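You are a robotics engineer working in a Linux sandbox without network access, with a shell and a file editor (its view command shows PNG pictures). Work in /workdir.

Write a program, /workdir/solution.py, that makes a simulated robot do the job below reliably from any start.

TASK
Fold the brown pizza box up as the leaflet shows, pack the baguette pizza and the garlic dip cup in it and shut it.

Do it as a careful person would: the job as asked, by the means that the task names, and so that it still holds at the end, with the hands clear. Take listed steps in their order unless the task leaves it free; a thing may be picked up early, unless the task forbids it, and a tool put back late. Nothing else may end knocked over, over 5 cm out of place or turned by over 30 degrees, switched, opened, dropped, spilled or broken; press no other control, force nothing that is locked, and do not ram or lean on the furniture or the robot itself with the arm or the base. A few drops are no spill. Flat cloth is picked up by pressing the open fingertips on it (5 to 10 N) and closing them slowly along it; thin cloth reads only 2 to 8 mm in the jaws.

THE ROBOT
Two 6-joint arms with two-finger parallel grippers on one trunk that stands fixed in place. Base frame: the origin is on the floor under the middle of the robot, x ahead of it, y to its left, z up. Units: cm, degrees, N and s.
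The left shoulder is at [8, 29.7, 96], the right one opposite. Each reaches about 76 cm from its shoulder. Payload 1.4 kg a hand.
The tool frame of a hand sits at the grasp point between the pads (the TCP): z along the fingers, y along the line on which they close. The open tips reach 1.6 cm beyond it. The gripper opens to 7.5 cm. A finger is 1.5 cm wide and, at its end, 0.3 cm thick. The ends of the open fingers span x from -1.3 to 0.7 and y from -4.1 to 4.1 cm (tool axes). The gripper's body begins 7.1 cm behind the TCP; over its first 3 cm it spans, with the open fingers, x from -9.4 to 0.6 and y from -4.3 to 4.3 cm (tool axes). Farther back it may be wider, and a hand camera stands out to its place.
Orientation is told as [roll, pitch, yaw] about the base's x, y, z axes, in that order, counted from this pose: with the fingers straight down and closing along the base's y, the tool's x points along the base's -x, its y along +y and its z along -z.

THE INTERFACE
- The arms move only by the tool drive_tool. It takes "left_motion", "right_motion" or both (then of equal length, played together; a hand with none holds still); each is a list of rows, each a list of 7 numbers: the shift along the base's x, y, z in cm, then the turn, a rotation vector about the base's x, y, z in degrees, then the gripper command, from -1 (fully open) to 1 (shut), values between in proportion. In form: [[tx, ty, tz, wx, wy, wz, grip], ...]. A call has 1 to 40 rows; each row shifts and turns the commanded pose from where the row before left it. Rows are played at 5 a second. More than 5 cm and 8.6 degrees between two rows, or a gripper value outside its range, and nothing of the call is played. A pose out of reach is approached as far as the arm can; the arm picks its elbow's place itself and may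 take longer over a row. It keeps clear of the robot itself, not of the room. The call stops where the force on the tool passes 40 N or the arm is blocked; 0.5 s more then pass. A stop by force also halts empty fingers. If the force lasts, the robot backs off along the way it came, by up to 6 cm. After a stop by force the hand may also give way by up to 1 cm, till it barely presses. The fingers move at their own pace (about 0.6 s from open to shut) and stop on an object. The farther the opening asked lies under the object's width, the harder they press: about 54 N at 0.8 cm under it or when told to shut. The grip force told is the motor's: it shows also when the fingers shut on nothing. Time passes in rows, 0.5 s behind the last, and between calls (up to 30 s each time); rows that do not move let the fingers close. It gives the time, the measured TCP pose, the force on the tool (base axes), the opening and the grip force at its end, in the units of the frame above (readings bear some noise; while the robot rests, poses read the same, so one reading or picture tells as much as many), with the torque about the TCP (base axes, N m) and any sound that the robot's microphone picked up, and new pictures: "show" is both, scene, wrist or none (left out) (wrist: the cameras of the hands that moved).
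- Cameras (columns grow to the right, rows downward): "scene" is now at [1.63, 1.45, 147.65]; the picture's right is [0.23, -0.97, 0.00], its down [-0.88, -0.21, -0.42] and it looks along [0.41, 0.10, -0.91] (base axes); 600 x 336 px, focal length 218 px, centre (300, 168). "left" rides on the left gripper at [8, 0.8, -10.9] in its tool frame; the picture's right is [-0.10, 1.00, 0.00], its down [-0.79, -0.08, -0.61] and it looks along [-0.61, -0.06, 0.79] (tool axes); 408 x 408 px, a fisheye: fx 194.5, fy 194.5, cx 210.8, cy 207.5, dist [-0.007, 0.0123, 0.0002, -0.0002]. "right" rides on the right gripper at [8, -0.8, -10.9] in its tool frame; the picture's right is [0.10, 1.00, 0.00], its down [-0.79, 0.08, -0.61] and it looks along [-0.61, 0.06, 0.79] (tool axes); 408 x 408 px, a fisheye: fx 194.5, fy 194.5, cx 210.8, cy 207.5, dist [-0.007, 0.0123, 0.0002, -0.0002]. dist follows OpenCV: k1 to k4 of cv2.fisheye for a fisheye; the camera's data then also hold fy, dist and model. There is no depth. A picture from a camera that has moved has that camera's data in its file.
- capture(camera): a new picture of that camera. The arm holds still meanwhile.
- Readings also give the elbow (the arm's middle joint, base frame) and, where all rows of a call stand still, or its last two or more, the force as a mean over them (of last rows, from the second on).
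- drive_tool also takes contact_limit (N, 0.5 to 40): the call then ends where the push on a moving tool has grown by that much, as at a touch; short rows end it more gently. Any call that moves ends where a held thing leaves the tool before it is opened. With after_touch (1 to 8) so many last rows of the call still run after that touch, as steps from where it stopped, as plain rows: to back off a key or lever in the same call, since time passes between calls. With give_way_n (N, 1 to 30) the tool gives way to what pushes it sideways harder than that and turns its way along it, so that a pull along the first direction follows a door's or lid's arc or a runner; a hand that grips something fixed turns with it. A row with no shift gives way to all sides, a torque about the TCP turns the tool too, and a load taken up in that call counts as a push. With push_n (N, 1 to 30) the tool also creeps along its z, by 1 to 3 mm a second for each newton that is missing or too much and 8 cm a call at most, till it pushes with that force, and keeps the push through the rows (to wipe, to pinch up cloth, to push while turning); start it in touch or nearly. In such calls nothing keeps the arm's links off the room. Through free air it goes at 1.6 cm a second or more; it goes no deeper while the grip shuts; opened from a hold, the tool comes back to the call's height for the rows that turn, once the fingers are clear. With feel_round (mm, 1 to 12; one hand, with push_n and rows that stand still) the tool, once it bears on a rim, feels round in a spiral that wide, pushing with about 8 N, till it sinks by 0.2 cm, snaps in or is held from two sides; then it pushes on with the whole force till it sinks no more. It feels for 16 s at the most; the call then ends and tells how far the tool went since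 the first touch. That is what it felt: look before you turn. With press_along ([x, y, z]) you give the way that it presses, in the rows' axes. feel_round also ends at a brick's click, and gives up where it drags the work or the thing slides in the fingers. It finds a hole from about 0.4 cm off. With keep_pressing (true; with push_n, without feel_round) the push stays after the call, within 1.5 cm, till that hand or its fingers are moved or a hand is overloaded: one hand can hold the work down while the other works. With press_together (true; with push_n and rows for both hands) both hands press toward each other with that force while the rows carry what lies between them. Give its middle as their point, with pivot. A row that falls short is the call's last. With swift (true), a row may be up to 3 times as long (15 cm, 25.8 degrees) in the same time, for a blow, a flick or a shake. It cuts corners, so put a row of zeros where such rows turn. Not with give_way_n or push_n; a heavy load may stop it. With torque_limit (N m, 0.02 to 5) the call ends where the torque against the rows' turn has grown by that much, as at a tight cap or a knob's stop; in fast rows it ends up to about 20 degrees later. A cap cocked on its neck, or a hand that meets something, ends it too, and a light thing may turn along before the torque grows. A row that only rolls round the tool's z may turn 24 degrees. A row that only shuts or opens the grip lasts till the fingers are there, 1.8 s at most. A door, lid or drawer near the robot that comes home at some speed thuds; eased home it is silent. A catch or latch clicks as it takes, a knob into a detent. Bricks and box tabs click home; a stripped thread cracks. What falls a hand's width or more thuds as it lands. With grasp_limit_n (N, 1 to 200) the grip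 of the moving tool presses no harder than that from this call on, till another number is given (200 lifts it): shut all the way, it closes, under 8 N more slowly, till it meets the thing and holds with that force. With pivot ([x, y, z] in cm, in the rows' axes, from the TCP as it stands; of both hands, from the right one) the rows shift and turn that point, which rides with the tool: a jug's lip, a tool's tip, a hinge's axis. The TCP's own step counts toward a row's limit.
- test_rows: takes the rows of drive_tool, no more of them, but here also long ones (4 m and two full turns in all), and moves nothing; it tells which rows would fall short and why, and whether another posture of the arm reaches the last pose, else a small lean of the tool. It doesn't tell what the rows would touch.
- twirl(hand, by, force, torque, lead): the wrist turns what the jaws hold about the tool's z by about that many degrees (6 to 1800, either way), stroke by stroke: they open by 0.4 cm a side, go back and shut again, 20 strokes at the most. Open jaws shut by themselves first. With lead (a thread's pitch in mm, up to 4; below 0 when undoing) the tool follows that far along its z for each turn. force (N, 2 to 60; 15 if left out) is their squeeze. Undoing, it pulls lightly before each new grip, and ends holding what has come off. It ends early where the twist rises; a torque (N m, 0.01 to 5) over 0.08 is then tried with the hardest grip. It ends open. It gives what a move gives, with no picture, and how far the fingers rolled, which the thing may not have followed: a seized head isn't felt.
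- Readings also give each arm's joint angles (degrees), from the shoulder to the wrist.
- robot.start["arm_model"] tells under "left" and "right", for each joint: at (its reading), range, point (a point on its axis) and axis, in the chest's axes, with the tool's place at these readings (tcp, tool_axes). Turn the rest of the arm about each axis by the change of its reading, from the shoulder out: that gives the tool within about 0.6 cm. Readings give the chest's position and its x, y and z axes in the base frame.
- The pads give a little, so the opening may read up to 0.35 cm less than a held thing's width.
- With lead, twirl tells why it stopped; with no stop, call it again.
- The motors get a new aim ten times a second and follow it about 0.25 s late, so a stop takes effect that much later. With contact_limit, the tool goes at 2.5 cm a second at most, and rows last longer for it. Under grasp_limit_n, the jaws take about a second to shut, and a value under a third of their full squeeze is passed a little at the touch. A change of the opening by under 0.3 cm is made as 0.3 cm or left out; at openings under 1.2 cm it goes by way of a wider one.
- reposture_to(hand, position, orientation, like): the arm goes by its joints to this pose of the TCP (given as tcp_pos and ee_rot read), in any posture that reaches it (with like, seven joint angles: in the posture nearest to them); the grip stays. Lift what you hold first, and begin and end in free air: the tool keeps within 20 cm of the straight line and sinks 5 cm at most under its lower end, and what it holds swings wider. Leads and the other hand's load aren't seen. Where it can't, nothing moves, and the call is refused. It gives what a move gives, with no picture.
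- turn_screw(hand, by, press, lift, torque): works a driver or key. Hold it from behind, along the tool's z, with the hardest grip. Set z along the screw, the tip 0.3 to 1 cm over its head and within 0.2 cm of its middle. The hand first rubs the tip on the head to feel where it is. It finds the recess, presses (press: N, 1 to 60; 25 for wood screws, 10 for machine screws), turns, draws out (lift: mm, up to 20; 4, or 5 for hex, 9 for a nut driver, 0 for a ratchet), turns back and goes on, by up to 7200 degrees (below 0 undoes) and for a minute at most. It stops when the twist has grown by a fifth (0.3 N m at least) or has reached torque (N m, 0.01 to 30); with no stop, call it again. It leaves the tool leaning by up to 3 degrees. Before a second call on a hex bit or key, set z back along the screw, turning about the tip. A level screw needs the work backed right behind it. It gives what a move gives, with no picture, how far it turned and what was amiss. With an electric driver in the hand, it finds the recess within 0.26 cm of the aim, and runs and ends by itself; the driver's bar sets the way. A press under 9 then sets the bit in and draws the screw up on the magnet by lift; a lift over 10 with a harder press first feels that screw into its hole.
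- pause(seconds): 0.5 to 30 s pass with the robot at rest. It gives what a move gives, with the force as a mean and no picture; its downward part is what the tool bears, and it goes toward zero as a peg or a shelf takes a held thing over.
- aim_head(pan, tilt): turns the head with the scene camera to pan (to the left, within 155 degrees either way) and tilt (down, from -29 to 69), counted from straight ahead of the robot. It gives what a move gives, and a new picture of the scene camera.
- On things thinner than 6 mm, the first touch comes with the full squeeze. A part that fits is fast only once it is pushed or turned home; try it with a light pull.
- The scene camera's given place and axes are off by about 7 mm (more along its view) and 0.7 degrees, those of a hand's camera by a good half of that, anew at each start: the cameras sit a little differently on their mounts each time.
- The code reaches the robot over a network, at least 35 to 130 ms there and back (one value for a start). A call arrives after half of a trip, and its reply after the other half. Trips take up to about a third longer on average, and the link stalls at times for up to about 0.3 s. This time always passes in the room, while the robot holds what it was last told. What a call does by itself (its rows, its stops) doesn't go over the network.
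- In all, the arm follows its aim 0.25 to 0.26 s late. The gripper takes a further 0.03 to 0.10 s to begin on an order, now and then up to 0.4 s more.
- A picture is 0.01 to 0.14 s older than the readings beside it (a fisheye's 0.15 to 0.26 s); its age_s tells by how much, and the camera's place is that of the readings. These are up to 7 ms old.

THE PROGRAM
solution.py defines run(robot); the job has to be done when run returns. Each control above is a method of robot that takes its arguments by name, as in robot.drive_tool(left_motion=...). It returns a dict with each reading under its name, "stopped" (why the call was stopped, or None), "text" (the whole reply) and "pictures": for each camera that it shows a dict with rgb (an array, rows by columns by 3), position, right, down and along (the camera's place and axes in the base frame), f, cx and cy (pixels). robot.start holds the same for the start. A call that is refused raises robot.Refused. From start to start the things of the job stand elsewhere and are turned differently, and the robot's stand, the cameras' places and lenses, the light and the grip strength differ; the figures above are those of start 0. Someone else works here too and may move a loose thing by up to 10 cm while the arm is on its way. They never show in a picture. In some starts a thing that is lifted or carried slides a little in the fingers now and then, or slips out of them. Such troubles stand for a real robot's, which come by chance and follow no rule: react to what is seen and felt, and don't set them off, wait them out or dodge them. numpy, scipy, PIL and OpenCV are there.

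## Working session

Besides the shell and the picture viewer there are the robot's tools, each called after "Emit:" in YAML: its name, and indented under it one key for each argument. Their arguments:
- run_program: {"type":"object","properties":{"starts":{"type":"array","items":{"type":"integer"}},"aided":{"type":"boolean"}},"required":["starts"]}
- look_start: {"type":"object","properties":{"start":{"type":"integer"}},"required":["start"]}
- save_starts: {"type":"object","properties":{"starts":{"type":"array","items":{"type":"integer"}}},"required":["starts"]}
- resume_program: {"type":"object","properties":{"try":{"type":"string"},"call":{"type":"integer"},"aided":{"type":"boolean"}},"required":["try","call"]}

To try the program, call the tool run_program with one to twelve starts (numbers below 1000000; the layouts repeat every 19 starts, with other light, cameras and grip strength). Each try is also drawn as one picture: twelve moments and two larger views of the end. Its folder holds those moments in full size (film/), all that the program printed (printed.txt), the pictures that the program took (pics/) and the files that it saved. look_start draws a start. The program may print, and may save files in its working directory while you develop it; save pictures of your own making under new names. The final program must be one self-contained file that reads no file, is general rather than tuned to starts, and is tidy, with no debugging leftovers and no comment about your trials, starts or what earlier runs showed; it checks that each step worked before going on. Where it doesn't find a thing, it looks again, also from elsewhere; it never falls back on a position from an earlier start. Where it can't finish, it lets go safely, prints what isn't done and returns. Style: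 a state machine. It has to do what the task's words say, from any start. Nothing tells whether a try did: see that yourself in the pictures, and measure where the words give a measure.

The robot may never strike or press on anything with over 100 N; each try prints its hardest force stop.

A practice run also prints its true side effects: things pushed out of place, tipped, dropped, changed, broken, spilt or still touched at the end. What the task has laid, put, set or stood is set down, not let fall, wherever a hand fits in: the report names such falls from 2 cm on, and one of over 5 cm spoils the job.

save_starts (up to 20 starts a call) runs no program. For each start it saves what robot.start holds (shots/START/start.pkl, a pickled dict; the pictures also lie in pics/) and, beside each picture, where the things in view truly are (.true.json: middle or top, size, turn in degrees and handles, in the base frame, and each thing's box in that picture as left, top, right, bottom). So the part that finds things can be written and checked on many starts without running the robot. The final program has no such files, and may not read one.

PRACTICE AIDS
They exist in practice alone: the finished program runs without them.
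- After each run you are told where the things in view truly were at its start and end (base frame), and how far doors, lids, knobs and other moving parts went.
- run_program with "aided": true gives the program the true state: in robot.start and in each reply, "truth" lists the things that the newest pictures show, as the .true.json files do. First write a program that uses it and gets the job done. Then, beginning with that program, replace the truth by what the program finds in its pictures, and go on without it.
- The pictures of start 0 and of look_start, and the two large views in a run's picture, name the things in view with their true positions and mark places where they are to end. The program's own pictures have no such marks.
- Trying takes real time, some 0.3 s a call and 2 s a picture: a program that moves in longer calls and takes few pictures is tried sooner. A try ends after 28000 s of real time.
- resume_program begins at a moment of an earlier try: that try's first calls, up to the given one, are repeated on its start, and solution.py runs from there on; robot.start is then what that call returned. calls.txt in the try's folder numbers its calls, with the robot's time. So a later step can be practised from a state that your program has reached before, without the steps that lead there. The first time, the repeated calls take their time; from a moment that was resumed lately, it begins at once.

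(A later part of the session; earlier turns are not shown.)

```bash
cd /workdir && cat src/f_moves.py src/i_front.py
```

```text
# ---------------------------------------------------------------- moving about

class Setback(Exception):
    """A step did not go as planned; the state machine looks again and retries."""


Option = namedtuple('Option', 'hand move cost')  # a move starts from hover(); outline() has goals that stand for all of it


def other(hand):
    return HANDS[hand == 'left']


def grip_axes(closing, lean=0., roll=0., flip=1):
    """Tool axes with the fingers down and closing along the level direction `closing`.

    The hand then rolls about that direction and leans towards it; `flip` picks the camera's side.
    """
    along = unit(np.asarray(closing, float))
    aside = cross(Z, along)
    return turn(aside, lean) @ turn(along, roll) @ np.array([flip * aside, flip * along, -Z]).T


def lifted(pose, height):
    return frame(pose[:3, :3], pose[:3, 3] + height * Z)


def between(A, B, t):
    step = t * step_between(A, B)
    return frame(Rotation.from_rotvec(step[3:], degrees=True).as_matrix() @ A[:3, :3], A[:3, 3] + step[:3])


def apart(A, B):
    """Distance and angle between two poses."""
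    step = step_between(A, B)
    return np.linalg.norm(step[:3]), np.linalg.norm(step[3:])


def hand_at(goal):
    balls = hand_balls(goal.width)
    return np.c_[place(goal.pose, balls[:, :3]), balls[:, 3]]


def taken_by(hand, goal):
    return np.vstack(arm_balls(hand, joints_of(hand, goal.pose), goal.width))


def swept(option):
    """Spheres over all that the arm takes up during a move."""
    return np.vstack([taken_by(option.hand, goal) for goal in option.move.outline()])


class Viewpoint:
    """The open hand's camera looks along `sight` at a target, just beyond the fingertips."""

    def __init__(self, target, distance, sight, yaw):
        R = turn(cross(-Z, sight) + 1e-6 * X, np.degrees(np.arccos(-sight[2]))) @ turn(Z, yaw) @ FINGERS_DOWN @ turn(Y, 10)
        self.pose = frame(R, target - distance * sight - R @ CAMERA_AT)

    def outline(self):
        return [Goal(self.pose, OPEN)]


class Mover:
    """Judges poses and takes a hand through free air."""
    PARKED = {'left': np.array([50., -10, 100, 70, 0, 0]), 'right': np.array([-50., -10, 100, 70, 0, 0])}
    PACE = np.array([3, 3, 4, 6, 6, 8])  # joint steps of a route

    def __init__(self, body, scene):
        self.body, self.scene = body, scene
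        self.busy = set()

    def clearance(self, hand, q, width, obstacles):
        """Free space round the arm; the fingers may come down to the table."""
        balls = np.vstack(arm_balls(hand, q, width))
        bulky = balls[balls[:, 3] > 1]
        return min(gap(balls, obstacles), (bulky[:, 2] - bulky[:, 3]).min() - self.scene.table)

    def ease(self, hand, goals, obstacles, enough=-np.inf, snug=NOTHING):
        """How well the arm can do these goals: above 0 it can, and 1 is with room to spare.

        The fingers may come close to what is `snug`.
        """
        arm, worst = self.body.arms[hand], 1.
        for goal in goals:
            free = arm.command(goal.pose)
            loaded = free if goal.force is None else arm.command(goal.pose, goal.force, goal.at)
            worst = min(worst, (leeway(free) - 1) / 12, (leeway(loaded) - 1) / 12, (23 - abs(loaded - free).max()) / 3)
            if worst > enough:
                q = joints_of(hand, goal.pose)
                worst = min(worst, (self.clearance(hand, q, goal.width, obstacles) - .3) / 1.5,
                            4 * gap(arm_balls(hand, q, goal.width)[0], snug),
                            body_gap(hand, free, goal.width) / 1.5, body_gap(hand, loaded, goal.width) / 1.5)
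            if worst <= enough:
                break
        return worst

    def choose(self, options, obstacles, snug=NOTHING, least=0.):
        """The option with the most ease less its cost, or None where none can be done."""
        best, best_score = None, -np.inf
        taken = np.vstack([obstacles] + [self.body.balls(hand) + [0, 0, 0, 1] for hand in self.busy])
        for option in sorted(options, key=lambda option: option.cost):
            if 1 - option.cost <= best_score:
                break
            ease = self.ease(option.hand, option.move.outline(), taken, max(best_score + option.cost, least), snug)
            if ease > least and ease - option.cost > best_score:
                best, best_score = option, ease - option.cost
        return best

    def way(self, hand, pose):
        """How many steps the arm is from a pose."""
        return abs((joints_of(hand, pose) - joints_of(hand, self.body.aim[hand])) / self.PACE).max()

    def _arches(self, hand, start, end):
        """Routes of joint angles from start to end, the lowest first."""
        for rise, out in ((0, 0), (3, 0), (6, 0), (4, 5), (10, 0), (10, 8), (10, -8), (15, 0), (20, 0), (20, -12), (26, -6)):
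            corners = [start]
            for q in (start, end) if rise else ():
                high = joints_of(hand, frame(np.eye(3), rise * Z + out * X) @ links_of(hand, q).tool)
                high[2], high[3] = max(high[2], FORE_BEND + 12), np.clip(high[3], -85, 85)
                corners.append(high)
            corners.append(end)
            yield [a + (b - a) * t for a, b in zip(corners, corners[1:])
                   for t in np.linspace(0, 1, int((abs(b - a) / self.PACE).max()) + 2)[1:]]

    def _route(self, hand, start, end, width, obstacles, wary):
        """The poses of the lowest arch that is clear. It may be as tight as its ends only near them, if that can be had."""
        def margins(q):
            pose = links_of(hand, q).tool
            return np.array([self.clearance(hand, q, width, obstacles), pose[2, 3] - self.scene.table,
                             body_gap(hand, self.body.arms[hand].command(pose), width)])

        ends = [(links_of(hand, q).tool[:3, 3], margins(q) - .3) for q in (start, end)]
        for growth in (.4, .1, 0):
            for route in self._arches(hand, start, end):
                poses = [links_of(hand, q).tool for q in route]
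                needs = [np.min([(3, 6, .5 + wary)] + [tight + growth * np.linalg.norm(pose[:3, 3] - at) for at, tight in ends], 0)
                         for pose in poses]
                if all((margins(q) >= need).all() for q, need in zip(route, needs)):
                    return poses
        return None

    def travel(self, hand, pose, width=None, may_shoo=True):
        """Takes the hand through free air to a pose, moving the other arm aside if it is idle and in the way."""
        body, end = self.body, joints_of(hand, pose)
        may_shoo = may_shoo and other(hand) not in self.busy
        for attempt in range(4):
            obstacles = np.vstack([self.scene.obstacles(), body.balls(other(hand))])
            span = max(body.width(hand), width or 0)
            route = None
            if gap(np.vstack(arm_balls(hand, end, span)), body.balls(other(hand))) > (5 if may_shoo else .3):
                route = self._route(hand, body.joints(hand), end, span, obstacles, attempt)
            if route is None and may_shoo:
                self.park(other(hand))
                may_shoo = False
                continue
            if route is None:
                raise Setback('no free way for the %s hand' % hand)
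            if body.move(hand, *[Goal(step, width) for step in route], speed=4.5, spin=8.4, wait=2) and not body.strayed(hand):
                return
        raise Setback('the %s hand does not get to its place' % hand)

    def make_way(self, option):
        """Parks the other arm if it is idle and near to what this move takes up."""
        idle = other(option.hand)
        if idle not in self.busy and gap(swept(option), self.body.balls(idle)) < 5:
            self.park(idle)

    def park(self, hand):
        pose = links_of(hand, self.PARKED[hand]).tool
        if self.way(hand, pose) > 2:
            self.travel(hand, pose, may_shoo=False)


# ---------------------------------------------------------------- holding and sliding the box

def tip_goal(R, tip, force=None, width=0.):
    return Goal(frame(R, tip - TIP * R[:, 2]), width, force, tip)


class Press:
    """The lowest edge of the shut fingertips bears with a force on a spot of the box."""

    def __init__(self, box, R, spot, force):
        self.box, self.R, self.spot, self.force = box, R, spot, force
        end = SHUT_FINGERS[:8] @ R.T
        self.edge = end[end[:, 2] < end[:, 2].min() + .15].mean(0)

    def goal(self, lift=0., force=None):
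        return tip_goal(self.R, place(self.box, self.spot) - self.edge + lift * Z, force)

    def hover(self):
        return self.goal(6)

    def landing(self):
        return [self.goal(1), self.goal(), self.goal(force=self.force)]

    def leaving(self):
        return [self.goal(), self.hover()]

    def outline(self):
        return [self.hover(), self.landing()[-1]]


class Slide:
    """Both open fingertips press on the box's floor and draw it over the table.

    They can turn it only while it glides, so a short way with much turn is lengthened by loops.
    """
    PRESS, DRAG, LOOP = 17., .35, 1.5

    def __init__(self, start, end, spot, yaw, roll, spread):
        self.spread, self.grip = spread, frame(grip_axes(turn(Z, yaw) @ Y, 0, roll), [*spot, CARD])
        shift, spin = apart(start, end)
        self.loops = min(int(np.ceil(max(.6 * spin - shift - 1.5, 0) / 9)), 3)
        lag = np.clip(step_between(start, end)[5], -3, 3)
        self.start, self.end = start @ self.grip, end @ self.grip @ frame(turn(self.grip[2, :3], lag), 0 * Z)

    def tips(self, t):
        phase = 360 * self.loops * t
        return frame(np.eye(3), self.LOOP * np.array([1 - cos(phase), sin(phase), 0])) @ between(self.start, self.end, t)

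    def goal(self, t, press=0., drag=0., lift=0.):
        tips, way = lifted(self.tips(t), lift), (self.tips(t + .005) - self.tips(t - .005))[:3, 3] * 100
        return tip_goal(tips[:3, :3], tips[:3, 3], press * (drag * way / max(np.linalg.norm(way), 1) - Z), self.spread)

    def box_at(self, t):
        return self.tips(t) @ inverse(self.grip)

    def hover(self):
        return self.goal(0, lift=6.5)

    def landing(self):
        return [self.goal(0, lift=1), self.goal(0), self.goal(0, self.PRESS)]

    def drawing(self):
        return [self.goal(t, self.PRESS, self.DRAG) for t in np.linspace(0, 1, 9 + 12 * self.loops)]

    def leaving(self):
        return [self.goal(1, self.PRESS / 2), self.goal(1), self.goal(1, lift=6.5)]

    def outline(self):
        return [self.hover(), *self.drawing()[::4], self.leaving()[-1]]


# ---------------------------------------------------------------- the front wall

class Roll:
    """One hand raises the front wall and rolls the inner wall over it.

    Shut fingers slip under the inner wall's lifted edge and sweep it up. The jaws then open, so
    that one finger backs the front wall while the other turns the inner wall down against it.
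    """
    RAISED = 16.  # from this angle on, a finger gets behind the front wall itself

    def __init__(self, scene, u, roll):
        self.box, self.u, self.roll = scene.box, u, roll
        self.front, self.over = scene.angles['front'], max(scene.angles['top'] + scene.angles['inner'], 38)
        self.flat = self.front < self.RAISED

    def goal(self, tip, lean, width=0., force=(0, 0), opening=None):
        """The inner fingertip at (v, z) = `tip`, the hand leaning outwards."""
        R = grip_axes(self.box[:3, 1], -lean, self.roll)
        at = place(self.box, [self.u, *tip])
        return Goal(frame(R, at - R[:, 1] * width / 2 - TIP * R[:, 2]), width if opening is None else opening,
                    self.box[:3, :3] @ [0, *force], at)

    @staticmethod
    def on_inner_wall(front, over, off, radius=2.2):
        """A point `off` outside the inner wall, and the way to push there."""
        top = min(.78 * over, 90)
        point = np.array([-9.55, CARD / 2])
        for length, bend in ((4.32, front), (.68, front + top), (radius, front + over)):
            point = point + length * np.array([-cos(bend), sin(bend)])
        push = np.array([sin(front + over), cos(front + over)])
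        return point - off * push, push

    def turned(self, pose, width):
        """How far the inner wall is turned over if the inner fingertip rests on it."""
        tip, overs = place(inverse(self.box) @ pose, [0, width / 2, TIP])[1:], np.arange(10., 185, 2)
        behind = [(tip - point) @ push for point, push in (self.on_inner_wall(91, over, .25) for over in overs)]
        return overs[np.argmin(np.abs(behind))]

    def backing(self, front, clear=0., push=0.):
        """The outer fingertip is `clear` off the front wall, and the inner one over the inner wall."""
        ray, normal = np.array([-cos(front), sin(front)]), np.array([sin(front), cos(front)])
        return self.goal([-9.55, CARD / 2] + 3 * ray - (clear + CARD / 2) * normal + 6 * cos(45), 45, 6., push * normal)

    def hover(self):
        return self.goal((-20.2, 7), 45) if self.flat else Goal(lifted(self.backing(90, 6).pose, 3), 6.)

    def landing(self):
        if self.flat:
            return [self.goal((-20.2, 1.3), 45), self.goal((-19.8, .3), 45), self.goal((-17.7, .3), 45, force=(2, 0))]
        return [Goal(frame(np.eye(3), -away * self.box[:3, 1]) @ self.backing(self.front, .3).pose, 6.) for away in (3, 0)]

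    def raising(self):
        if not self.flat:
            return [self.backing(front, push=5) for front in np.linspace(self.front, 91, 6)]
        goals = []
        for front in np.linspace(5, 90, 9):
            tip, push = self.on_inner_wall(front, self.over, .3 + max(0, 45 - front) / 40, np.interp(front, [5, 50], [2.8, 2.6]))
            goals.append(self.goal(tip, 45, np.interp(front, [25, 70], [0, 4.8]), 4 * push))
        return goals

    def turning(self, over, force):
        lean = np.interp(over, [45, 90, 135, 160], [44, 26, 6, 0])
        tip, push = self.on_inner_wall(91, over, .25, 2.9)
        width = max((tip[0] + 9.85) / cos(lean), np.interp(over, [45, 70, 100], [4.8, 4.4, 0]))
        held = np.clip((over - 70) / 30, 0, 1)
        return self.goal(tip, lean, width, (force * push[0] * (1 - held) + 3 * held, force * push[1]), width - .6 * (over > 125))

    def pinching(self, press=0., opening=0.):
        """The jaws hold the doubled wall low down."""
        return self.goal((-8.72 + opening / 2, 1.3), 0, .98 + opening, (0, -press), opening=.98 + opening if opening else 0.)

    def leaving(self):
        """The jaws open wide, or an unlocked wall would spring open and wedge between them."""
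        return [self.pinching()] + [self.goal((-8.2, 1.6), 0, width) for width in (2, 4, 6, OPEN, OPEN)] + [self.goal((-7.5, 9), 0, OPEN)]

    def outline(self):
        return [self.hover(), self.landing()[-1], self.raising()[-1], *[self.turning(over, 14) for over in (60, 100, 140, 175)], self.pinching(10)]


class RidgePress(Press):
    """The middle of the shut fingertips bears on the inner corner of the doubled wall's top."""

    def __init__(self, box, R, u, shift, force):
        super().__init__(box, R, (u, -8.9 + shift, 4.9), -force * Z)
        self.edge = np.zeros(3)

    def hover(self):
        return tip_goal(self.R, place(self.box, self.spot) - 3.5 * self.R[:, 2])
```

```bash
cd /workdir && cat src/b_arm.py src/k_food.py src/p_job.py
```

```text
# ---------------------------------------------------------------- the arms

SHOULDER = {'left': np.array([6., 30., 96.]), 'right': np.array([6., -30., 96.])}
UPPER, FORE, FORE_BEND, WRIST, HAND_LEN, HAND_OFF = 26.4, 25.22, 13.76, 7.4, 16.62, 4.41
JOINT_STIFFNESS = np.radians([80., 80, 80, 10, 10, 10])  # N m per degree
TIP, OPEN = 1.6, 7.5
FINGERS_DOWN = np.diag([-1., 1, -1])
CAMERA_AT = np.array([8., 0, -10.9])
SHUT_FINGERS = np.array([(x, s * (.3 + .28 * up), -up) for up in np.arange(0, 4.5, .25)
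                         for x in np.linspace(.6, -.6 - .9 * up, 4) for s in (-1, 1)])  # their hull, from the tip
Links = namedtuple('Links', 'tool axes points')


def joints_of(hand, T):
    """The six joint angles for a tool pose; out of reach, the arm is stretched."""
    R = T[:3, :3]
    W = T[:3, 3] - R @ [HAND_OFF, 0, HAND_LEN] - SHOULDER[hand]
    q1 = atan(W[1], W[0])
    out, side = np.array([cos(q1), sin(q1), 0]), np.array([-sin(q1), cos(q1), 0])
    across = R[:, 2] @ side
    d = unit(R[:, 2] - across * side)
    k = cross(d, side)
    J = W - WRIST * d - 2 * out
    span = np.hypot(J @ out, J[2])
    bend = np.degrees(np.arccos(np.clip((span ** 2 - UPPER ** 2 - FORE ** 2) / (2 * UPPER * FORE), -1, 1)))
    q2 = atan(J @ out, J[2]) - atan(FORE * sin(bend), UPPER + FORE * cos(bend))
    q3 = bend + FORE_BEND
    q4 = 180 - atan(d @ out, -d[2]) - q2 - q3
    q5 = np.degrees(np.arcsin(np.clip(across, -1, 1)))
    q6 = atan(R[:, 1] @ k, -R[:, 0] @ k)
    return np.array([q1, q2, q3, q4, q5, q6])


def leeway(q):
    """The least margin to a joint's limit or to the stretched elbow."""
    return min(q[2] - FORE_BEND - 8, 175 - q[2], 88 - abs(q[3]), 88 - abs(q[4]), 118 - abs(q[5]))


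def links_of(hand, q):
    """The tool pose and the joints' axes at these joint angles."""
    out, side = np.array([cos(q[0]), sin(q[0]), 0]), np.array([-sin(q[0]), cos(q[0]), 0])
    fore, pitch = q[1] + q[2] - FORE_BEND, 180 - q[1] - q[2] - q[3]
    S = SHOULDER[hand] + 2 * out
    E = S + UPPER * (sin(q[1]) * out + cos(q[1]) * Z)
    J = E + FORE * (sin(fore) * out + cos(fore) * Z)
    d = sin(pitch) * out - cos(pitch) * Z
    W, k = J + WRIST * d, cross(d, side)
    z = cos(q[4]) * d + sin(q[4]) * side
    x = -cos(q[5]) * k + sin(q[5]) * cross(k, z)
    tool = frame(np.array([x, cross(z, x), z]).T, W + HAND_OFF * x + HAND_LEN * z)
    return Links(tool, np.array([Z, side, side, side, k, z]), np.array([SHOULDER[hand], S, E, J, W, W]))


def torques(links, force, at):
    return (np.cross(at - links.points, force) * links.axes).sum(1) / 100


def weight_torques(links):
    _, S, E, J, W, _ = links.points
    total = np.zeros(6)
    for weight, at, carried_by in ((10, place(links.tool, [-3.5, 0, -12]), 6), (4, W, 4),
                                   (10, (E + 2 * J) / 3, 3), (15, (S + 2 * E) / 3, 2)):
        total[:carried_by] += torques(links, -weight * Z, at)[:carried_by]
    return total


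class Arm:
    """Relates where the tool is read to where it truly is.

    The errors are six joint offsets, the mount's tilt (2) and shift (3), the give of the elbow and of the
    wrist under load, the turn (3) and shift (3) of the camera, and six offsets that hold only near one posture.
    """
    USUAL = np.r_[np.zeros(11), .2, .45, np.zeros(12)]
    SPREAD = np.r_[1, 1.5, 1.5, 3, 2, 2, 1, 1, 1, .7, .5, .15, .25, .35, .35, .35, .25, .25, .45, .15, .15, .2, .4, .4, .4]
    CAMERA, PASSING = slice(13, 19), slice(19, 25)

    def __init__(self, hand):
        self.hand = hand
        self.errors = self.USUAL.copy()

    def _mount(self, errors):
        S = SHOULDER[self.hand]
        return frame(np.eye(3), S) @ nudge(np.r_[errors[6:8], 0, errors[8:11]]) @ frame(np.eye(3), -S)

    @staticmethod
    def _give(errors):
        return np.array([0, 0, errors[11], errors[12], errors[12], errors[12]])

    def true_pose(self, read, load=0., errors=None):
        errors = self.errors if errors is None else errors
        q = joints_of(self.hand, read)
        links = links_of(self.hand, q)
        bent = links_of(self.hand, q + errors[:6] + errors[self.PASSING] + self._give(errors) * (weight_torques(links) + load)).tool
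        return self._mount(errors) @ bent @ inverse(links.tool) @ read

    def command(self, T, force=None, at=None):
        """Joint angles to ask for so that the tool is truly at T and exerts `force` at the point `at`."""
        back = inverse(self._mount(self.errors))
        q = joints_of(self.hand, back @ T)
        links, give = links_of(self.hand, q), self._give(self.errors)
        q = q - self.errors[:6] - self.errors[self.PASSING] - give * weight_torques(links)
        if force is not None:
            q = q + torques(links, force, place(back, at)) * (1 / JOINT_STIFFNESS + give)
        return q


def hand_balls(width):
    """Spheres (x, y, z, radius) in the tool's frame that cover the gripper and its camera."""
    balls = [(x, y, -7.8, 1.3) for x in (-8.2, -5.7, -3.1, -.5) for y in (-3.2, -1.1, 1.1, 3.2)]
    balls += [(-4.4, 0, z, 3.2) for z in (-10.5, -13, -15.5)]
    balls += [(x, 0, -12, .9) for x in (0, 1.5, 3, 4.5, 6)] + [(8.6, 0, -11.8, 2.2)]
    finger = ((-.7, 1.1, -5.8, 1.4), (-3, 1.1, -5.8, 1.4), (-5.3, 1.1, -5.8, 1.4), (-7.8, 1.1, -6.2, 1.5),
              (-.4, .8, -3.4, 1), (-2.2, .8, -3.4, 1), (-4, .7, -3.6, .9), (-.2, .5, -1.6, .7),
              (-1.4, .5, -1.6, .7), (-2.5, .5, -1.9, .6), (0, .3, -.2, .5), (-1.2, .3, -.2, .5), (0, .15, 1.1, .4))
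    balls += [(x, s * (width / 2 + y), z, r) for s in (-1, 1) for x, y, z, r in finger]
    return np.array(balls)


def arm_balls(hand, q, width):
    """Spheres over the hand and wrist, and spheres over the upper arm and forearm."""
    links = links_of(hand, q)
    _, S, E, J, W, _ = links.points
    side, k = links.axes[1], links.axes[4]
    balls = hand_balls(width)
    wrist = [[*(J + 1.5 * side), 4], [*(J - 1.5 * side), 4], [*(W + 3.5 * k), 3.8], [*(W + 8 * k), 4.2], [*W, 3.6]]
    knee = E + 6 * (sin(q[1] + q[2] - 90) * cross(side, Z) + cos(q[1] + q[2] - 90) * Z)
    t = np.linspace(0, 1, 6)[:, None]
    return (np.vstack([np.c_[place(links.tool, balls[:, :3]), balls[:, 3]], wrist]),
            np.vstack([np.c_[S + t * (E - S), 4.5 + 1.5 * t], np.c_[knee + t * (J - knee), 5.2 - 1.4 * t]]))


def body_gap(hand, q, width):
    """How far the hand is from the zone that the robot keeps free round its platform, mast and upper arm."""
    balls, arm = arm_balls(hand, q, width)
    platform = np.hypot(np.maximum(balls[:, 0] - 16.5, 0), np.maximum(balls[:, 2] - 89, 0))
    mast = np.hypot(balls[:, 0], balls[:, 1]) - 13
    return min((np.minimum(platform, mast) - balls[:, 3]).min(), gap(balls[:-5], arm[:6])) - .9


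def gap(A, B):
    return (cdist(A[:, :3], B[:, :3]) - A[:, None, 3] - B[None, :, 3]).min(initial=99.)


Goal = namedtuple('Goal', 'pose width force at', defaults=[None] * 4)


class Body:
    """Drives the two arms to true poses and keeps the newest readings."""

    def __init__(self, robot):
        self.robot, self.reading = robot, robot.start
        self.arms = {hand: Arm(hand) for hand in HANDS}
        self.aim = {hand: self.read_pose(hand) for hand in HANDS}
        self.opening = {hand: min(self.width(hand), OPEN) for hand in HANDS}
        self.clicks = 0

    def read_pose(self, hand):
        R = Rotation.from_euler('xyz', self.reading[hand + '_ee_rot'], degrees=True).as_matrix()
        return frame(R @ FINGERS_DOWN, self.reading[hand + '_tcp_pos'])

    def load(self, hand):
        return (joints_of(hand, self.read_pose(hand)) - joints_of(hand, self.aim[hand])) * JOINT_STIFFNESS

    def pose(self, hand):
        return self.arms[hand].true_pose(self.read_pose(hand), self.load(hand))

    def joints(self, hand):
        return joints_of(hand, self.pose(hand))

    def balls(self, hand):
        return np.vstack(arm_balls(hand, self.joints(hand), self.width(hand)))

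    def width(self, hand):
        return self.reading[hand + '_gripper_width']

    def squeeze(self, hand):
        return self.reading[hand + '_grasp_force']

    def force(self, hand):
        return np.array(self.reading[hand + '_force'])

    def _row(self, hand, step):
        return [*map(float, step), float(np.clip(1 - 2 * self.opening[hand] / OPEN, -1, 1))]

    def _rows(self, hand, goals, speed, spin):
        rows = []
        for goal in goals:
            target = self.aim[hand]
            if goal.pose is not None:
                target = links_of(hand, self.arms[hand].command(goal.pose, goal.force, goal.at)).tool
            step = step_between(self.aim[hand], target)
            n = int(max(np.linalg.norm(step[:3]) / speed, np.linalg.norm(step[3:]) / spin)) + 1
            self.aim[hand] = target
            if goal.width is not None:
                self.opening[hand] = goal.width
            rows += [self._row(hand, step / n)] * n
        return rows

    def play(self, rows, wait=0, **options):
        """Plays rows for one or both hands; tells whether all were played."""
        n = max(map(len, rows.values())) + wait
        rows = {hand: r + [self._row(hand, np.zeros(6))] * (n - len(r)) for hand, r in rows.items()}
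        for first in range(0, n, 40):
            motions = {hand + '_motion': r[first:first + 40] for hand, r in rows.items()}
            self.reading = self.robot.drive_tool(**motions, **options)
            self._listen()
            short = [h for h in rows if self.reading['stopped'] or h + ' hand out of reach' in self.reading['text']]
            for hand in short:
                self.aim[hand] = self.read_pose(hand)
            if short:
                return False
        return True

    def strayed(self, hand):
        """In free air: tells whether the tool rests off its aim, and then counts on from where it is."""
        off = step_between(self.aim[hand], self.read_pose(hand))
        if np.linalg.norm(off[:3]) < .7 and np.linalg.norm(off[3:]) < 2.2:
            return False
        self.aim[hand] = self.read_pose(hand)
        return True

    def move(self, hand, *goals, speed=2., spin=7., **options):
        return self.play({hand: self._rows(hand, goals, speed, spin)}, **options)

    def pause(self, seconds):
        self.reading = self.robot.pause(seconds=seconds)
        self._listen()

    def _listen(self):
        self.clicks += sum(line.count('click') for line in self.reading['text'].split('\n') if line.startswith('heard'))

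    def aim_head(self, pan, tilt):
        self.reading = self.robot.aim_head(pan=pan, tilt=tilt)


# ---------------------------------------------------------------- carrying the food

def grasps(name):
    """Tool poses on a food in its own frame, each with a cost. A far cup is taken flatly and short of its middle."""
    height = 1.9 if name == 'baguette' else 2.2
    usual = [(roll, 0) for roll in (0, 15, -15, 30, -30, -38, -45)]
    for yaw in (0, 180) if name == 'baguette' else range(0, 360, 20):
        for roll, short in usual + [(-45, 1.), (-50, 1.)]:
            for lean in (0, 10, -10):
                R = turn(Z, yaw) @ turn(X, lean) @ FINGERS_DOWN @ turn(Y, roll)
                at = (height - abs(roll) / 90 + abs(lean) / 30) * Z - short * turn(Z, yaw) @ X
                yield frame(R, at), abs(roll) / 100 + abs(lean) / 25 + short / 2


class Carry:
    """Takes a food from one pose to another, as low as the things on the way allow."""

    def __init__(self, name, start, end, grasp):
        self.food, self.start, self.end, self.grasp = FOOD[name], start, end, grasp
        self.release = self.food.width + 1

    def at(self, pose, width=None, lift=0.):
        return Goal(lifted(pose @ self.grasp, lift), width)

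    def hover(self):
        return self.at(self.start, OPEN, 5)

    def taking(self):
        return self.at(self.start, OPEN)

    def carrying(self, obstacles):
        """Goals up to a place over the end."""
        count = int(max(np.array(apart(self.start, self.end)) / [2, 8])) + 2
        poses = [between(self.start, self.end, t) for t in np.linspace(0, 1, count)]
        poses = [lifted(pose, self.end[2, 3] - pose[2, 3]) for pose in poses]
        held = np.vstack([self.food.balls, hand_at(Goal(self.grasp, self.food.width))])
        lifts = [next((lift for lift in (1.8, 3.8, 4.8) if gap(np.c_[place(lifted(pose, lift), held[:, :3]), held[:, 3]], obstacles) > 1), 5.6)
                 for pose in poses]
        return [self.at(pose, lift=max(lifts[max(k - 1, 0):k + 2])) for k, pose in enumerate(poses)]

    def setting(self):
        return self.at(self.end, lift=.35)

    def leaving(self):
        return [self.at(self.end, self.release, .35)] * 4 + [self.at(self.end, self.release, 6)]

    def outline(self):
        return [self.taking(), self.at(self.end, self.release), self.hover(), self.leaving()[-1],
                self.at(between(self.start, self.end, .5), self.food.width, 5.5)]


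# ---------------------------------------------------------------- the job

HOME = np.array([40., 15, 2])  # x, y and yaw of the box where both arms reach all its folds
HEAD_VIEWS = ((10, 58), (-10, 55), (28, 52))
STEPS = ('survey', 'make_room', 'raise_sides', 'fold_ears', 'roll_front', 'crease_lid', 'raise_back', 'pack', 'shut')
MOST_SETBACKS = 7  # in one step


class Job(Folder):
    """The state machine. Each state does what is still missing of its step, checks it, and names the next state."""

    def work(self, state=STEPS[0]):
        setbacks = Counter()
        while state != 'done':
            if state in STEPS:
                self.step = state
            try:
                state = getattr(self, state)()
            except (Setback, self.body.robot.Refused) as trouble:
                print('%s: %s' % (self.step, trouble))
                setbacks[self.step] += 1
                if setbacks[self.step] > MOST_SETBACKS:
                    break
                state = 'recover'
        self.withdraw()
        print('The box is folded, packed and shut.' if state == 'done' else 'Not done: ' + ', '.join(STEPS[STEPS.index(self.step):]))

    def recover(self):
        """Clears the view, finds the box and the food again, and goes back to the step that was broken off."""
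        self.withdraw()
        self.sight.box_may_move(1, 3)
        for pan, tilt in HEAD_VIEWS:
            self.body.aim_head(pan, tilt)
            shot = self.sight.shoot('scene')
            if self.sight.observe(shot) or self.sight.find(shot):
                self.spot_food(shot)
                break
        return self.step

    def survey(self):
        for hand in HANDS:
            self.mover.park(hand)
        for pan, tilt in HEAD_VIEWS:
            self.body.aim_head(pan, tilt)
            shot = self.sight.shoot('scene')
            if self.sight.find(shot):
                break
        else:
            raise Setback('the box is not in sight')
        self.spot_food(shot)
        map_bench(self.sight, shot)
        for hand, v in zip(HANDS, (10, -2)):
            for azimuth, slant, yaw in ((0, 10, 0), (45, 25, 50), (-45, 25, -50), (180, 15, 0)):
                sights = [(slanted(azimuth, slant), 0)] + [(slanted(a, s), .2 + s / 200) for a in (-40, 0, 40) for s in (20, 40)]
                if self.view([hand], place(self.scene.box, [0, v, 0]), 28, sights, (yaw - 25, yaw, yaw + 25)):
                    self.look(hand)
            self.mover.park(hand)
        shot = self.look('scene')
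        if shot is None:
            raise Setback('the box is not in sight')
        self.spot_food(shot)
        map_bench(self.sight, shot)
        return 'make_room'

    def make_room(self):
        for name in set(FOOD) - set(self.scene.food):
            self.find_closely(name)
        stations = Layout(self.scene).stations(HOME)
        if not stations:
            raise Setback('there is no room to work in')
        self.slide(stations[0])
        return 'raise_sides'

    def raise_sides(self):
        for name in ('side+', 'side-'):
            self.crease(name, 84.5, 152)
        return 'fold_ears'

    def fold_ears(self):
        for ear in EARS:
            self.sweep_ear(ear, *((70, 143) if ear[0] == 'f' else (76, 150)))
        for name in ('side+', 'side-'):
            self.straighten(name)
        return 'roll_front'

    def roll_front(self):
        if self.front_raised:
            self.find_front()
        if self.scene.angles['front'] < Roll.RAISED:
            self.crease('inner', 13, 60)
        self.roll_over()
        self.press_tabs()
        self.let_go()
        self.sight.lock(**dict(zip(FRONT + ('side+', 'side-'), (89.4, 86, 93, 89.5, 89.5, 89, 89))))
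        return 'crease_lid'

    def crease_lid(self):
        for name in ('wing+', 'wing-'):
            self.crease(name, 86, 154)
        self.crease('flap', 61, 122)
        return 'raise_back'

    def raise_back(self):
        self.lift_lid()
        return 'pack'

    def pack(self):
        for _ in range(7):
            for name in FOOD:
                self.find_closely(name)
                if not self.inside(name):
                    self.scene.packed.discard(name)
                    self.bring(name, self.berths(name))
                    break
                self.scene.packed.add(name)
            else:
                return 'shut'
        raise Setback('the food does not lie well in the box')

    def shut(self):
        for _ in range(4):
            self.inspect('lid', 'back', within=2.5)
            if self.scene.opened() > 175:
                return 'done'
            self.shut_lid()
        raise Setback('the lid does not stay shut')


def run(robot):
    Job(robot).work()
```

```bash
cd /workdir && cat devkit.py; cat off.py; ls runs/076_start22; grep -n -A60 "=== pack" runs/076_start22/log.txt | cut -c1-200 | head -120
```

```text
# ---- dev only
import pickle, os, builtins, time
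def print(*a): builtins.print(*a,file=open('log.txt','a'))
f2=lambda a,n=2: ' '.join(f'{x:.{n}f}' for x in np.ravel(a))
SHORT={'left side':'side-','right side':'side+','left front ear':'fear-','right front ear':'fear+','left back ear':'bear-','right back ear':'bear+','front wall':'front','wall top':'top','inner wall':'inner','back wall':'back','lid':'lid','left lid wing':'wing-','right lid wing':'wing+','lid flap':'flap'}
class Spy:
    """wraps the robot: counts calls, keeps truth, prints oddities"""
    def __init__(s,robot,n=0):
        s.r=robot; s.n=n; s.Refused=robot.Refused; s.start=robot.start; s.ang={}; s.T={}; s.t=0; s.take(robot.start)
    def take(s,r):
        t=r.get('truth') or []; s.t=r.get('t',s.t)
        if isinstance(t,dict): t=t['things']
        for a in t:
            n=a['name'].replace('brown pizza box ',''); s.T[n]=a
            if n in SHORT: s.ang[SHORT[n]]=a['now']
    def box(s):
        b=s.T.get('brown pizza box')
        return frame(turn(Z,b['yaw']),[*b['centre'][:2],74]) if b else np.eye(4)
    def __getattr__(s,k):
        f=getattr(s.r,k)
        def g(**a):
            B=s.box(); r=f(**a); s.n+=1; s.take(r); d=step_between(B,s.box())
            if np.hypot(*d[:2])>.4 or abs(d[5])>2: print(f'  #{s.n} box moved',f2(d[[0,1,5]],1))
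            for l in r.get('text','').split('\n'):
                if k!='capture' and l and not l.startswith(('t:','left_','right_','chest','head','left joints','right joints','stops so','picture')): print(f'  #{s.n} !',l[:110])
            return r
        return g
SPY=None
_observe=Sight.observe
def observe(self,shot,*a,**k):
    before=self.state.copy(),self.doubt.copy(),dict(self.postures); t=time.time()
    ok=_observe(self,shot,*a,**k); s=SPY
    if s is None: return ok
    v=shot.view
    if KEEP: pickle.dump(dict(pic=v.lens,camera=v.camera,rest=shot[1:],before=before,after=self.state.copy(),mounts=self.mounts,ang=dict(s.ang),T=dict(s.T),food=dict(self.scene.food)),open(f'shot_{s.n:04d}.pkl','wb'))
    d=step_between(s.box(),self.scene.box)
    off=' '.join(f'{n}={self.scene.angles[n]:.0f}/{s.ang[n]:.0f}~{self.spread(n):.0f}' for n in s.ang if abs(self.scene.angles[n]-s.ang[n])>3)
    if VERBOSE or not ok or off!=getattr(self,'off',''): print(f'  #{s.n} see {v.camera[0]} {"ok" if ok else "NO"} {self.last[0]} {self.last[1]:.2f}',f2(d[[0,1,2,5]],1) if s.T else '',off)
    self.off=off
    return ok
Sight.observe=observe; KEEP=True; VERBOSE=True
def state(keys=None):
    s=SPY; old=vars(s).get('old',{}); s.old=dict(s.ang)
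    keys=keys.split() if keys else [k for k,v in s.ang.items() if abs(v-old.get(k,0))>1.5]
    return f"#{s.n} "+' '.join(f'{k}={s.ang[k]:.0f}' for k in keys)
def wrap(cls,name,before=None,after=None):
    f=getattr(cls,name)
    def g(self,*a,**k):
        if before: before(self,*a,**k)
        r=f(self,*a,**k)
        if after: after(self,r,*a,**k)
        return r
    setattr(cls,name,g)
def xyy(T): return f2([T[0,3],T[1,3],atan(T[1,0],T[0,0])],1)
wrap(Worker,'slide',lambda s,st: print('SLIDE',xyy(s.scene.box),'->',xyy(st)),lambda s,r,st: print('  slid',xyy(s.scene.box)))
wrap(Worker,'plan_slide',None,lambda s,r,st: print('  slide from',xyy(s.scene.box),r and (r.hand,f2(r.move.grip[:2,3],0),f2(r.move.grip[:3,1],1),f2(r.move.grip[:3,2],1))))
def foodtruth(n):
    t=SPY.T.get({'cup':'garlic dip cup','baguette':'baguette pizza'}[n]); return f2([*t['centre'],t['yaw'],t['tilt']],1) if t else ''
wrap(Worker,'pick',lambda s,h,n,c: print('CARRY',h,n,xyy(c.start),'->',xyy(c.end),'true',foodtruth(n)))
wrap(Worker,'see_food',None,lambda s,r,h,n,**k: print(f'  #{SPY.n} food',n,k or '',r is not None and xyy(r),'true',foodtruth(n)))
wrap(Worker,'check_held',lambda s,h,n: print(f'  #{SPY.n} held',h,s.body.width(h),s.body.squeeze(h),f2(s.body.pose(h)[:3,2],1),'true',foodtruth(n)))
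wrap(Stroke,'anchor',None,lambda s,r,p,w: print(f'STROKE #{SPY.n} t{SPY.t:.0f} from {s.bend:.0f} end {s.end:.0f}',f2(s.choices,1),f'inset {s.inset:.2f} z {s.tip[2]-s.crease[2]:.2f} skew {s.skew:.1f}'))
wrap(Stroke,'feel',None,lambda s,r,p,w: print(f'  felt {s.inset:.2f}'))
wrap(Stroke,'gain',lambda s: vars(s).get('told') or (print('  ->',state()),setattr(s,'told',1)))
def save(tag,job):
    body=job.body; r,rd=body.robot,body.reading; body.robot=body.reading=None
    class P(pickle.Pickler):
        def reducer_override(self,o):
            if isinstance(o,type) and o.__name__ in globals() and globals()[o.__name__] is o: return eval,('__import__("builtins").CLASSES["%s"]'%o.__name__,)
            return NotImplemented
    P(open(f'state_{SPY.n}.pkl','wb')).dump((SPY.n,SPY.ang,SPY.T,tag,job)); body.robot,body.reading=r,rd
    print(f'=== {tag} at #{SPY.n} t={SPY.t:.0f}',state())
def begin(robot,run=None):
    global SPY,JOB
    SPY=Spy(robot); builtins.CLASSES=globals()
    if robot.start['t']==0: JOB=Job(SPY); return JOB,'survey'
    def miss(r):
        j=pickle.load(open(f'/workdir/runs/{r[0]}/state_{r[1]}.pkl','rb'))[4]
        return sum(np.linalg.norm(j.body.aim[h][:3,3]-robot.start[h+'_tcp_pos']) for h in HANDS)+abs(float([l.split()[1] for l in open(f'/workdir/runs/{r[0]}/calls.txt') if l.split()[0]==str(r[1])][0])-robot.start['t'])/5
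    if isinstance(run,list): run=min(run,key=miss)
    SPY.n,SPY.ang,SPY.T,tag,JOB=pickle.load(open(f'/workdir/runs/{run[0]}/state_{run[1]}.pkl','rb')); SPY.take(SPY.start)
    vars(JOB).setdefault("misses",Counter()); JOB.body.robot,JOB.body.reading=SPY,SPY.start; vars(JOB.scene).setdefault('packed',set(getattr(JOB,'packed',())))
    return JOB,tag
class Until(Exception): pass
def go(robot,until,run=None):
    job,st=begin(robot,run)
    def after(s,r):
        save(r,s)
        if r==until!='done': raise Until
    for n in STEPS+('recover',): wrap(Job,n,None,after)
    try: job.work(st); print('END',f't={SPY.t:.0f}',state(' '.join(SPY.ang)))
    except Until: pass
    except Exception as e: oops(e); return None
    return job
def away(): SPY.aim_head(pan=150,tilt=-25)
def oops(e):
    import traceback
    print('CRASH',repr(e),' < '.join(f'{f.name}: {f.line[:70]}' for f in traceback.extract_tb(e.__traceback__)[::-1][:3]))
wrap(Folder,'sweep_ear',None,lambda s,r,e,*a: print('EAR',e,state()))
import re
ROLLING=[0]
wrap(Folder,'roll_over',lambda s: ROLLING.__setitem__(0,1))
wrap(Folder,'press_tabs',None,lambda s,r: ROLLING.__setitem__(0,0))
def _tell(b,r,rows,*a,**k):
    if ROLLING[0] and JOB.holding and JOB.step=='roll_front':
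        h=list(rows)[0]; T=inverse(SPY.box())@b.pose(h)
        print('   R',h[0],re.sub('[a-z+-]+=','',state('front top inner')),'|',re.sub(r'#\S+|[a-z+-]+=','',state('side+ side- fear+ fear-')),'tip',f2(place(T,[0,0,TIP]),1),'lean',f2(atan(T[1,2],-T[2,2]),0),'w',b.width(h),b.squeeze(h),'F',f2(b.force(h),0),'c',b.clicks)
wrap(Body,'play',None,_tell)
wrap(Folder,'plan_ridge',None,lambda s,r,av,l,*a: l<0 and print('  RIDGE',a,r and r.move.spot[0]))
_hold=Worker.hold
def hold(self,o):
    try: return _hold(self,o)
    except Setback as e: print('  hold:',e); raise
Worker.hold=hold
import glob,sys,time,json,pickle
exec(''.join(open(f).read() for f in sorted(glob.glob('src/*.py'))))
f2=lambda a,n=2: ' '.join(f'{x:.{n}f}' for x in np.ravel(a))
class R:
    start=pickle.load(open('shots/0/start.pkl','rb'))
def load(f,when='after'):
    d=pickle.load(open(f,'rb')); b=Body(R); sc=Scene(); S=Sight(b,sc); S.mounts=d['mounts']
    S.state,S.doubt,S.postures=d['before']; sc.food=d['food']
    if when=='after': S.state=d['after']
    S._publish(); return S,Shot(View(d['camera'],d['pic']),*d['rest']),d
def grid(ims,cols,name='view/a.png'):
    H=max(i.shape[0] for i in ims);W=max(i.shape[1] for i in ims)
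    ims=[np.pad(np.uint8(i),((0,H-i.shape[0]+2),(0,W-i.shape[1]+2),(0,0))) for i in ims]
    while len(ims)%cols: ims.append(ims[0]*0)
    cv2.imwrite(name,np.vstack([np.hstack(ims[i:i+cols]) for i in range(0,len(ims),cols)])[...,::-1])
def overlay(S,sh,d,state=None,scale=2.2,half=110,at=None):
    state=S.state if state is None else state
    panel,_,outer,px,nm=S._edges(sh,state); im=d['pic']['rgb']; im=np.clip(im*(215/np.percentile(im,90)),0,255).astype(np.uint8)
    c=np.int32(sh.view.project(S.camera(sh,state),place(S._box(state),at))) if at is not None else np.array([210,125])
    c=np.clip(c,half,np.array(im.shape[1::-1])-half); o=c-half
    im=cv2.resize(im[o[1]:o[1]+2*half,o[0]:o[0]+2*half],None,fx=scale,fy=scale,interpolation=cv2.INTER_CUBIC)
    for p,k in zip(px,outer): cv2.circle(im,tuple(np.int32((p-o+.5)*scale)),1,(0,0,255) if k else (255,0,0),-1)
    return np.ascontiguousarray(im[::-1,::-1]) if sh.view.camera!='scene' else im
def with_truth(S,d):
    x=S.state.copy()
    for n,a in d['ang'].items(): x[4+HINGES.index(n)]=a
    return x
def state(f):
    import builtins; builtins.CLASSES=globals()
    n,ang,T,tag,job=pickle.load(open(f,'rb')); job.body.reading=R.start; vars(job.scene).setdefault('packed',set(getattr(job,'packed',()))); return job
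def why(job,hand,goals,obstacles):
    arm=job.body.arms[hand]; out=[]
    for g in goals:
        free=arm.command(g.pose); loaded=free if g.force is None else arm.command(g.pose,g.force,g.at); q=joints_of(hand,g.pose)
        hp,ap=arm_balls(hand,q,g.width); B=np.vstack([hp,ap]); bulky=B[B[:,3]>1]
        out.append(f'[L{min(leeway(free),leeway(loaded)):.0f} b{abs(loaded-free).max():.0f} o{gap(B,obstacles):.1f} t{(bulky[:,2]-bulky[:,3]).min()-job.scene.table:.1f}]')
    return ' '.join(out)
def failed(k):
    job=Job(R); v,x=pickle.load(open(f'/tmp/fail{k}.pkl','rb')); job.sight.state=x; job.sight._publish(); vars(job.scene).update(v); return job
calls.txt
film
film.png
log.txt
pics
printed.txt
shot_0004.pkl
shot_0006.pkl
shot_0008.pkl
shot_0010.pkl
shot_0012.pkl
shot_0015.pkl
shot_0017.pkl
shot_0019.pkl
shot_0021.pkl
shot_0023.pkl
shot_0025.pkl
shot_0030.pkl
shot_0031.pkl
shot_0033.pkl
shot_0039.pkl
shot_0040.pkl
shot_0042.pkl
shot_0048.pkl
shot_0049.pkl
shot_0052.pkl
shot_0057.pkl
shot_0058.pkl
shot_0061.pkl
shot_0068.pkl
shot_0071.pkl
shot_0078.pkl
shot_0080.pkl
shot_0083.pkl
shot_0090.pkl
shot_0093.pkl
shot_0100.pkl
shot_0103.pkl
shot_0110.pkl
shot_0113.pkl
shot_0118.pkl
shot_0119.pkl
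shot_0122.pkl
shot_0129.pkl
shot_0132.pkl
shot_0139.pkl
shot_0142.pkl
shot_0149.pkl
shot_0152.pkl
shot_0159.pkl
shot_0162.pkl
shot_0169.pkl
shot_0172.pkl
shot_0179.pkl
shot_0182.pkl
shot_0187.pkl
shot_0194.pkl
shot_0196.pkl
shot_0199.pkl
shot_0204.pkl
shot_0205.pkl
shot_0207.pkl
shot_0212.pkl
shot_0219.pkl
shot_0223.pkl
shot_0227.pkl
shot_0233.pkl
shot_0235.pkl
shot_0239.pkl
shot_0243.pkl
shot_0250.pkl
shot_0253.pkl
shot_0260.pkl
shot_0263.pkl
shot_0270.pkl
shot_0273.pkl
shot_0280.pkl
shot_0283.pkl
shot_0290.pkl
shot_0293.pkl
shot_0300.pkl
shot_0303.pkl
shot_0310.pkl
shot_0311.pkl
shot_0313.pkl
shot_0319.pkl
shot_0320.pkl
shot_0322.pkl
shot_0328.pkl
shot_0329.pkl
shot_0331.pkl
shot_0337.pkl
shot_0338.pkl
shot_0340.pkl
shot_0344.pkl
shot_0373.pkl
shot_0375.pkl
shot_0378.pkl
shot_0382.pkl
shot_0397.pkl
shot_0399.pkl
shot_0402.pkl
shot_0406.pkl
shot_0421.pkl
shot_0423.pkl
shot_0427.pkl
shot_0432.pkl
shot_0433.pkl
shot_0435.pkl
shot_0439.pkl
shot_0453.pkl
shot_0455.pkl
shot_0458.pkl
shot_0461.pkl
shot_0465.pkl
shot_0476.pkl
shot_0482.pkl
shot_0488.pkl
shot_0493.pkl
shot_0499.pkl
shot_0505.pkl
shot_0510.pkl
shot_0518.pkl
shot_0525.pkl
shot_0528.pkl
shot_0535.pkl
shot_0537.pkl
shot_0540.pkl
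shot_0548.pkl
shot_0552.pkl
shot_0559.pkl
shot_0562.pkl
shot_0569.pkl
shot_0572.pkl
shot_0577.pkl
shot_0578.pkl
shot_0580.pkl
shot_0586.pkl
shot_0587.pkl
shot_0589.pkl
shot_0597.pkl
shot_0599.pkl
shot_0601.pkl
shot_0604.pkl
shot_0611.pkl
shot_0614.pkl
shot_0621.pkl
shot_0624.pkl
shot_0631.pkl
shot_0634.pkl
shot_0641.pkl
shot_0644.pkl
shot_0651.pkl
shot_0653.pkl
shot_0656.pkl
shot_0663.pkl
shot_0665.pkl
shot_0668.pkl
shot_0675.pkl
shot_0677.pkl
shot_0680.pkl
shot_0687.pkl
shot_0690.pkl
shot_0697.pkl
shot_0700.pkl
shot_0705.pkl
shot_0706.pkl
shot_0710.pkl
shot_0714.pkl
shot_0722.pkl
shot_0725.pkl
shot_0729.pkl
shot_0736.pkl
shot_0738.pkl
shot_0741.pkl
shot_0751.pkl
shot_0753.pkl
shot_0756.pkl
shot_0764.pkl
shot_0766.pkl
shot_0769.pkl
shot_0777.pkl
shot_0779.pkl
shot_0782.pkl
shot_0791.pkl
shot_0793.pkl
shot_0795.pkl
shot_0797.pkl
shot_0802.pkl
shot_0805.pkl
shot_0807.pkl
shot_0809.pkl
shot_0812.pkl
shot_0817.pkl
shot_0820.pkl
shot_0822.pkl
shot_0824.pkl
shot_0827.pkl
shot_0831.pkl
shot_0842.pkl
solution.py
state_179.pkl
state_23.pkl
state_270.pkl
state_373.pkl
state_397.pkl
state_421.pkl
state_453.pkl
state_49.pkl
state_515.pkl
state_697.pkl
state_736.pkl
state_751.pkl
state_764.pkl
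state_777.pkl
state_791.pkl
state_824.pkl
state_842.pkl
404:=== pack at #736 t=1894 #736 back=38 flap=60
405-  #738 food baguette  29.4 -15.3 4.5 true 29.3 -15.7 75.3 -175.0 0.0
406-CARRY left baguette 29.4 -15.3 4.5 -> 38.9 18.5 55.6 true 29.3 -15.7 75.3 -175.0 0.0
407-  #741 food baguette  29.5 -15.3 4.5 true 29.3 -15.7 75.3 -175.0 0.0
408-  #744 ! stopped in row 6 (left hand): the held thing left the tool; the commanded pose is now the measured one
409-  #744 held left 4.24 1.9 -0.0 0.0 -1.0 true 29.3 -15.5 75.3 -175.0 0.0
410-  #746 held left 4.26 0.0 0.0 0.0 -1.0 true 31.6 -3.9 75.3 -155.0 0.0
411-pack: the baguette is not in the fingers
412-  #751 see s ok 367 1.00 -0.2 0.6 0.1 0.9 back=35/38~1 top=86/80~0 inner=93/99~0 lid=3/-0~1
413:=== pack at #751 t=1940 #751 
414-  #753 food baguette  31.7 -3.3 25.5 true 31.6 -3.9 75.3 -155.0 0.0
415-CARRY left baguette 31.7 -3.3 25.5 -> 38.9 18.6 55.8 true 31.6 -3.9 75.3 -155.0 0.0
416-  #756 see l ok 161 1.03 -0.3 0.6 0.1 0.8 top=86/80~0 inner=93/99~0 lid=3/-0~1
417-  #756 food baguette  31.6 -3.4 25.5 true 31.6 -3.9 75.3 -155.0 0.0
418-  #759 held left 4.16 1.1 -0.0 -0.0 -1.0 true 31.7 -4.0 75.3 -155.0 0.0
419-pack: the baguette is not in the fingers
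420:=== pack at #764 t=1982 #764 
421-  #766 food baguette  31.8 -3.4 25.5 true 31.7 -4.0 75.3 -155.0 0.0
422-CARRY left baguette 31.8 -3.4 25.5 -> 38.9 18.6 55.8 true 31.7 -4.0 75.3 -155.0 0.0
423-  #769 see l ok 161 1.06 -0.3 0.6 0.1 0.8 top=86/80~0 inner=93/99~0
424-  #769 food baguette  31.6 -3.5 25.5 true 31.7 -4.0 75.3 -155.0 0.0
425-  #772 held left 4.2 0.8 0.0 -0.0 -1.0 true 31.7 -4.1 75.3 -155.0 0.0
426-pack: the baguette is not in the fingers
427:=== pack at #777 t=2025 #777 
428-  #779 food baguette  31.8 -3.6 25.5 true 31.7 -4.1 75.3 -155.0 0.0
429-CARRY left baguette 31.8 -3.6 25.5 -> 38.9 18.6 55.8 true 31.7 -4.1 75.3 -155.0 0.0
430-  #782 food baguette  31.7 -3.5 25.5 true 31.7 -4.1 75.3 -155.0 0.0
431-  #785 held left 4.12 1.3 -0.0 -0.0 -1.0 true 31.7 -4.0 75.3 -155.0 0.0
432-  #786 held left 4.12 0.8 -0.0 0.0 -1.0 true 39.1 17.9 80.3 -125.0 0.0
433-pack: the baguette is not in the fingers
434:=== pack at #791 t=2072 #791 
435-  #793 see l ok 183 0.99 -0.3 0.6 0.1 0.9 top=86/80~0 inner=93/99~0 flap=57/60~2
436-  #793 food baguette  38.8 18.5 55.5 true 39.0 18.0 75.6 -125.0 0.0
437-  #795 see r NO 0 0.00 -0.3 0.6 0.1 0.9 top=86/80~0 inner=93/99~0 flap=57/60~2
438-  #795 food cup  61.2 -14.4 0.0 true 60.7 -15.1 75.4 -156.0 0.0
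439-CARRY right cup 61.2 -14.4 0.0 -> 41.5 -14.9 0.0 true 60.7 -15.1 75.4 -156.0 0.0
440-  #797 see r NO 0 0.00 -0.3 0.6 0.1 0.9 top=86/80~0 inner=93/99~0 flap=57/60~2
441-  #797 food cup  60.9 -14.3 0.0 true 60.7 -15.1 75.4 -156.0 0.0
442-  #800 held right 5.09 6.2 0.5 -0.0 -0.9 true 60.8 -15.0 75.5 -155.0 0.0
443-  #801 held right 5.09 6.7 0.5 -0.0 -0.9 true 41.3 -15.6 76.7 -155.0 1.0
444-  #802 food cup {'held': True} 40.3 -15.0 -0.5 true 41.3 -15.6 76.7 -155.0 1.0
445-  #805 food cup  42.4 -14.6 0.0 true 42.2 -15.2 75.4 -155.0 0.0
446-  #807 food baguette  38.8 18.5 55.5 true 39.0 18.0 75.6 -125.0 0.0
447-  #809 see r NO 0 0.00 -0.3 0.6 0.1 0.9 top=86/80~0 inner=93/99~0 flap=57/60~2
448-  #809 food cup  42.5 -14.7 0.0 true 42.2 -15.2 75.4 -155.0 0.0
449-CARRY left cup 42.5 -14.7 0.0 -> 45.0 14.5 10.9 true 42.2 -15.2 75.4 -155.0 0.0
450-  #812 see l NO 0 0.00 -0.3 0.6 0.1 0.9 top=86/80~0 inner=93/99~0 flap=57/60~2
451-  #812 food cup  42.4 -15.0 0.0 true 42.2 -15.2 75.4 -155.0 0.0
452-  #815 held left 5.07 7.0 0.1 -0.5 -0.9 true 42.3 -15.2 75.5 -155.0 0.0
453-  #816 held left 5.07 7.1 0.2 -0.5 -0.9 true 44.9 14.1 80.2 -144.0 1.0
454-  #817 food cup {'held': True} False true 44.9 14.1 80.2 -144.0 1.0
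455-  #820 see l ok 116 0.79 -0.3 0.6 0.1 0.9 top=86/80~0 inner=93/99~0
456-  #820 food cup  44.9 14.7 10.9 true 45.0 14.2 75.7 -143.0 0.0
457-  #822 food baguette  38.8 18.5 55.5 true 39.0 18.0 75.6 -125.0 0.0
458-  #824 food cup  44.9 14.8 10.9 true 45.0 14.2 75.7 -143.0 0.0
459-=== shut at #824 t=2154 #824 
460-  #835 box moved -0.3 0.3 1.0
461-  #836 box moved -0.2 0.5 0.0
462-  #837 box moved 0.2 -0.9 -2.0
463-  #842 see l ok 308 0.92 -0.0 0.7 0.1 -0.0 top=86/80~0 inner=93/99~0 bear+=85/92~1 lid=88/94~1
464-=== done at #842 t=2212 #842 back=89 bear+=92 lid=94 flap=86
465-The box is folded, packed and shut.
466-END t=2223 #844 side-=89 back=89 front=89 bear-=92 fear-=90 side+=89 top=80 inner=99 bear+=92 fear+=90 lid=94 wing-=91 flap=86 wing+=89
```

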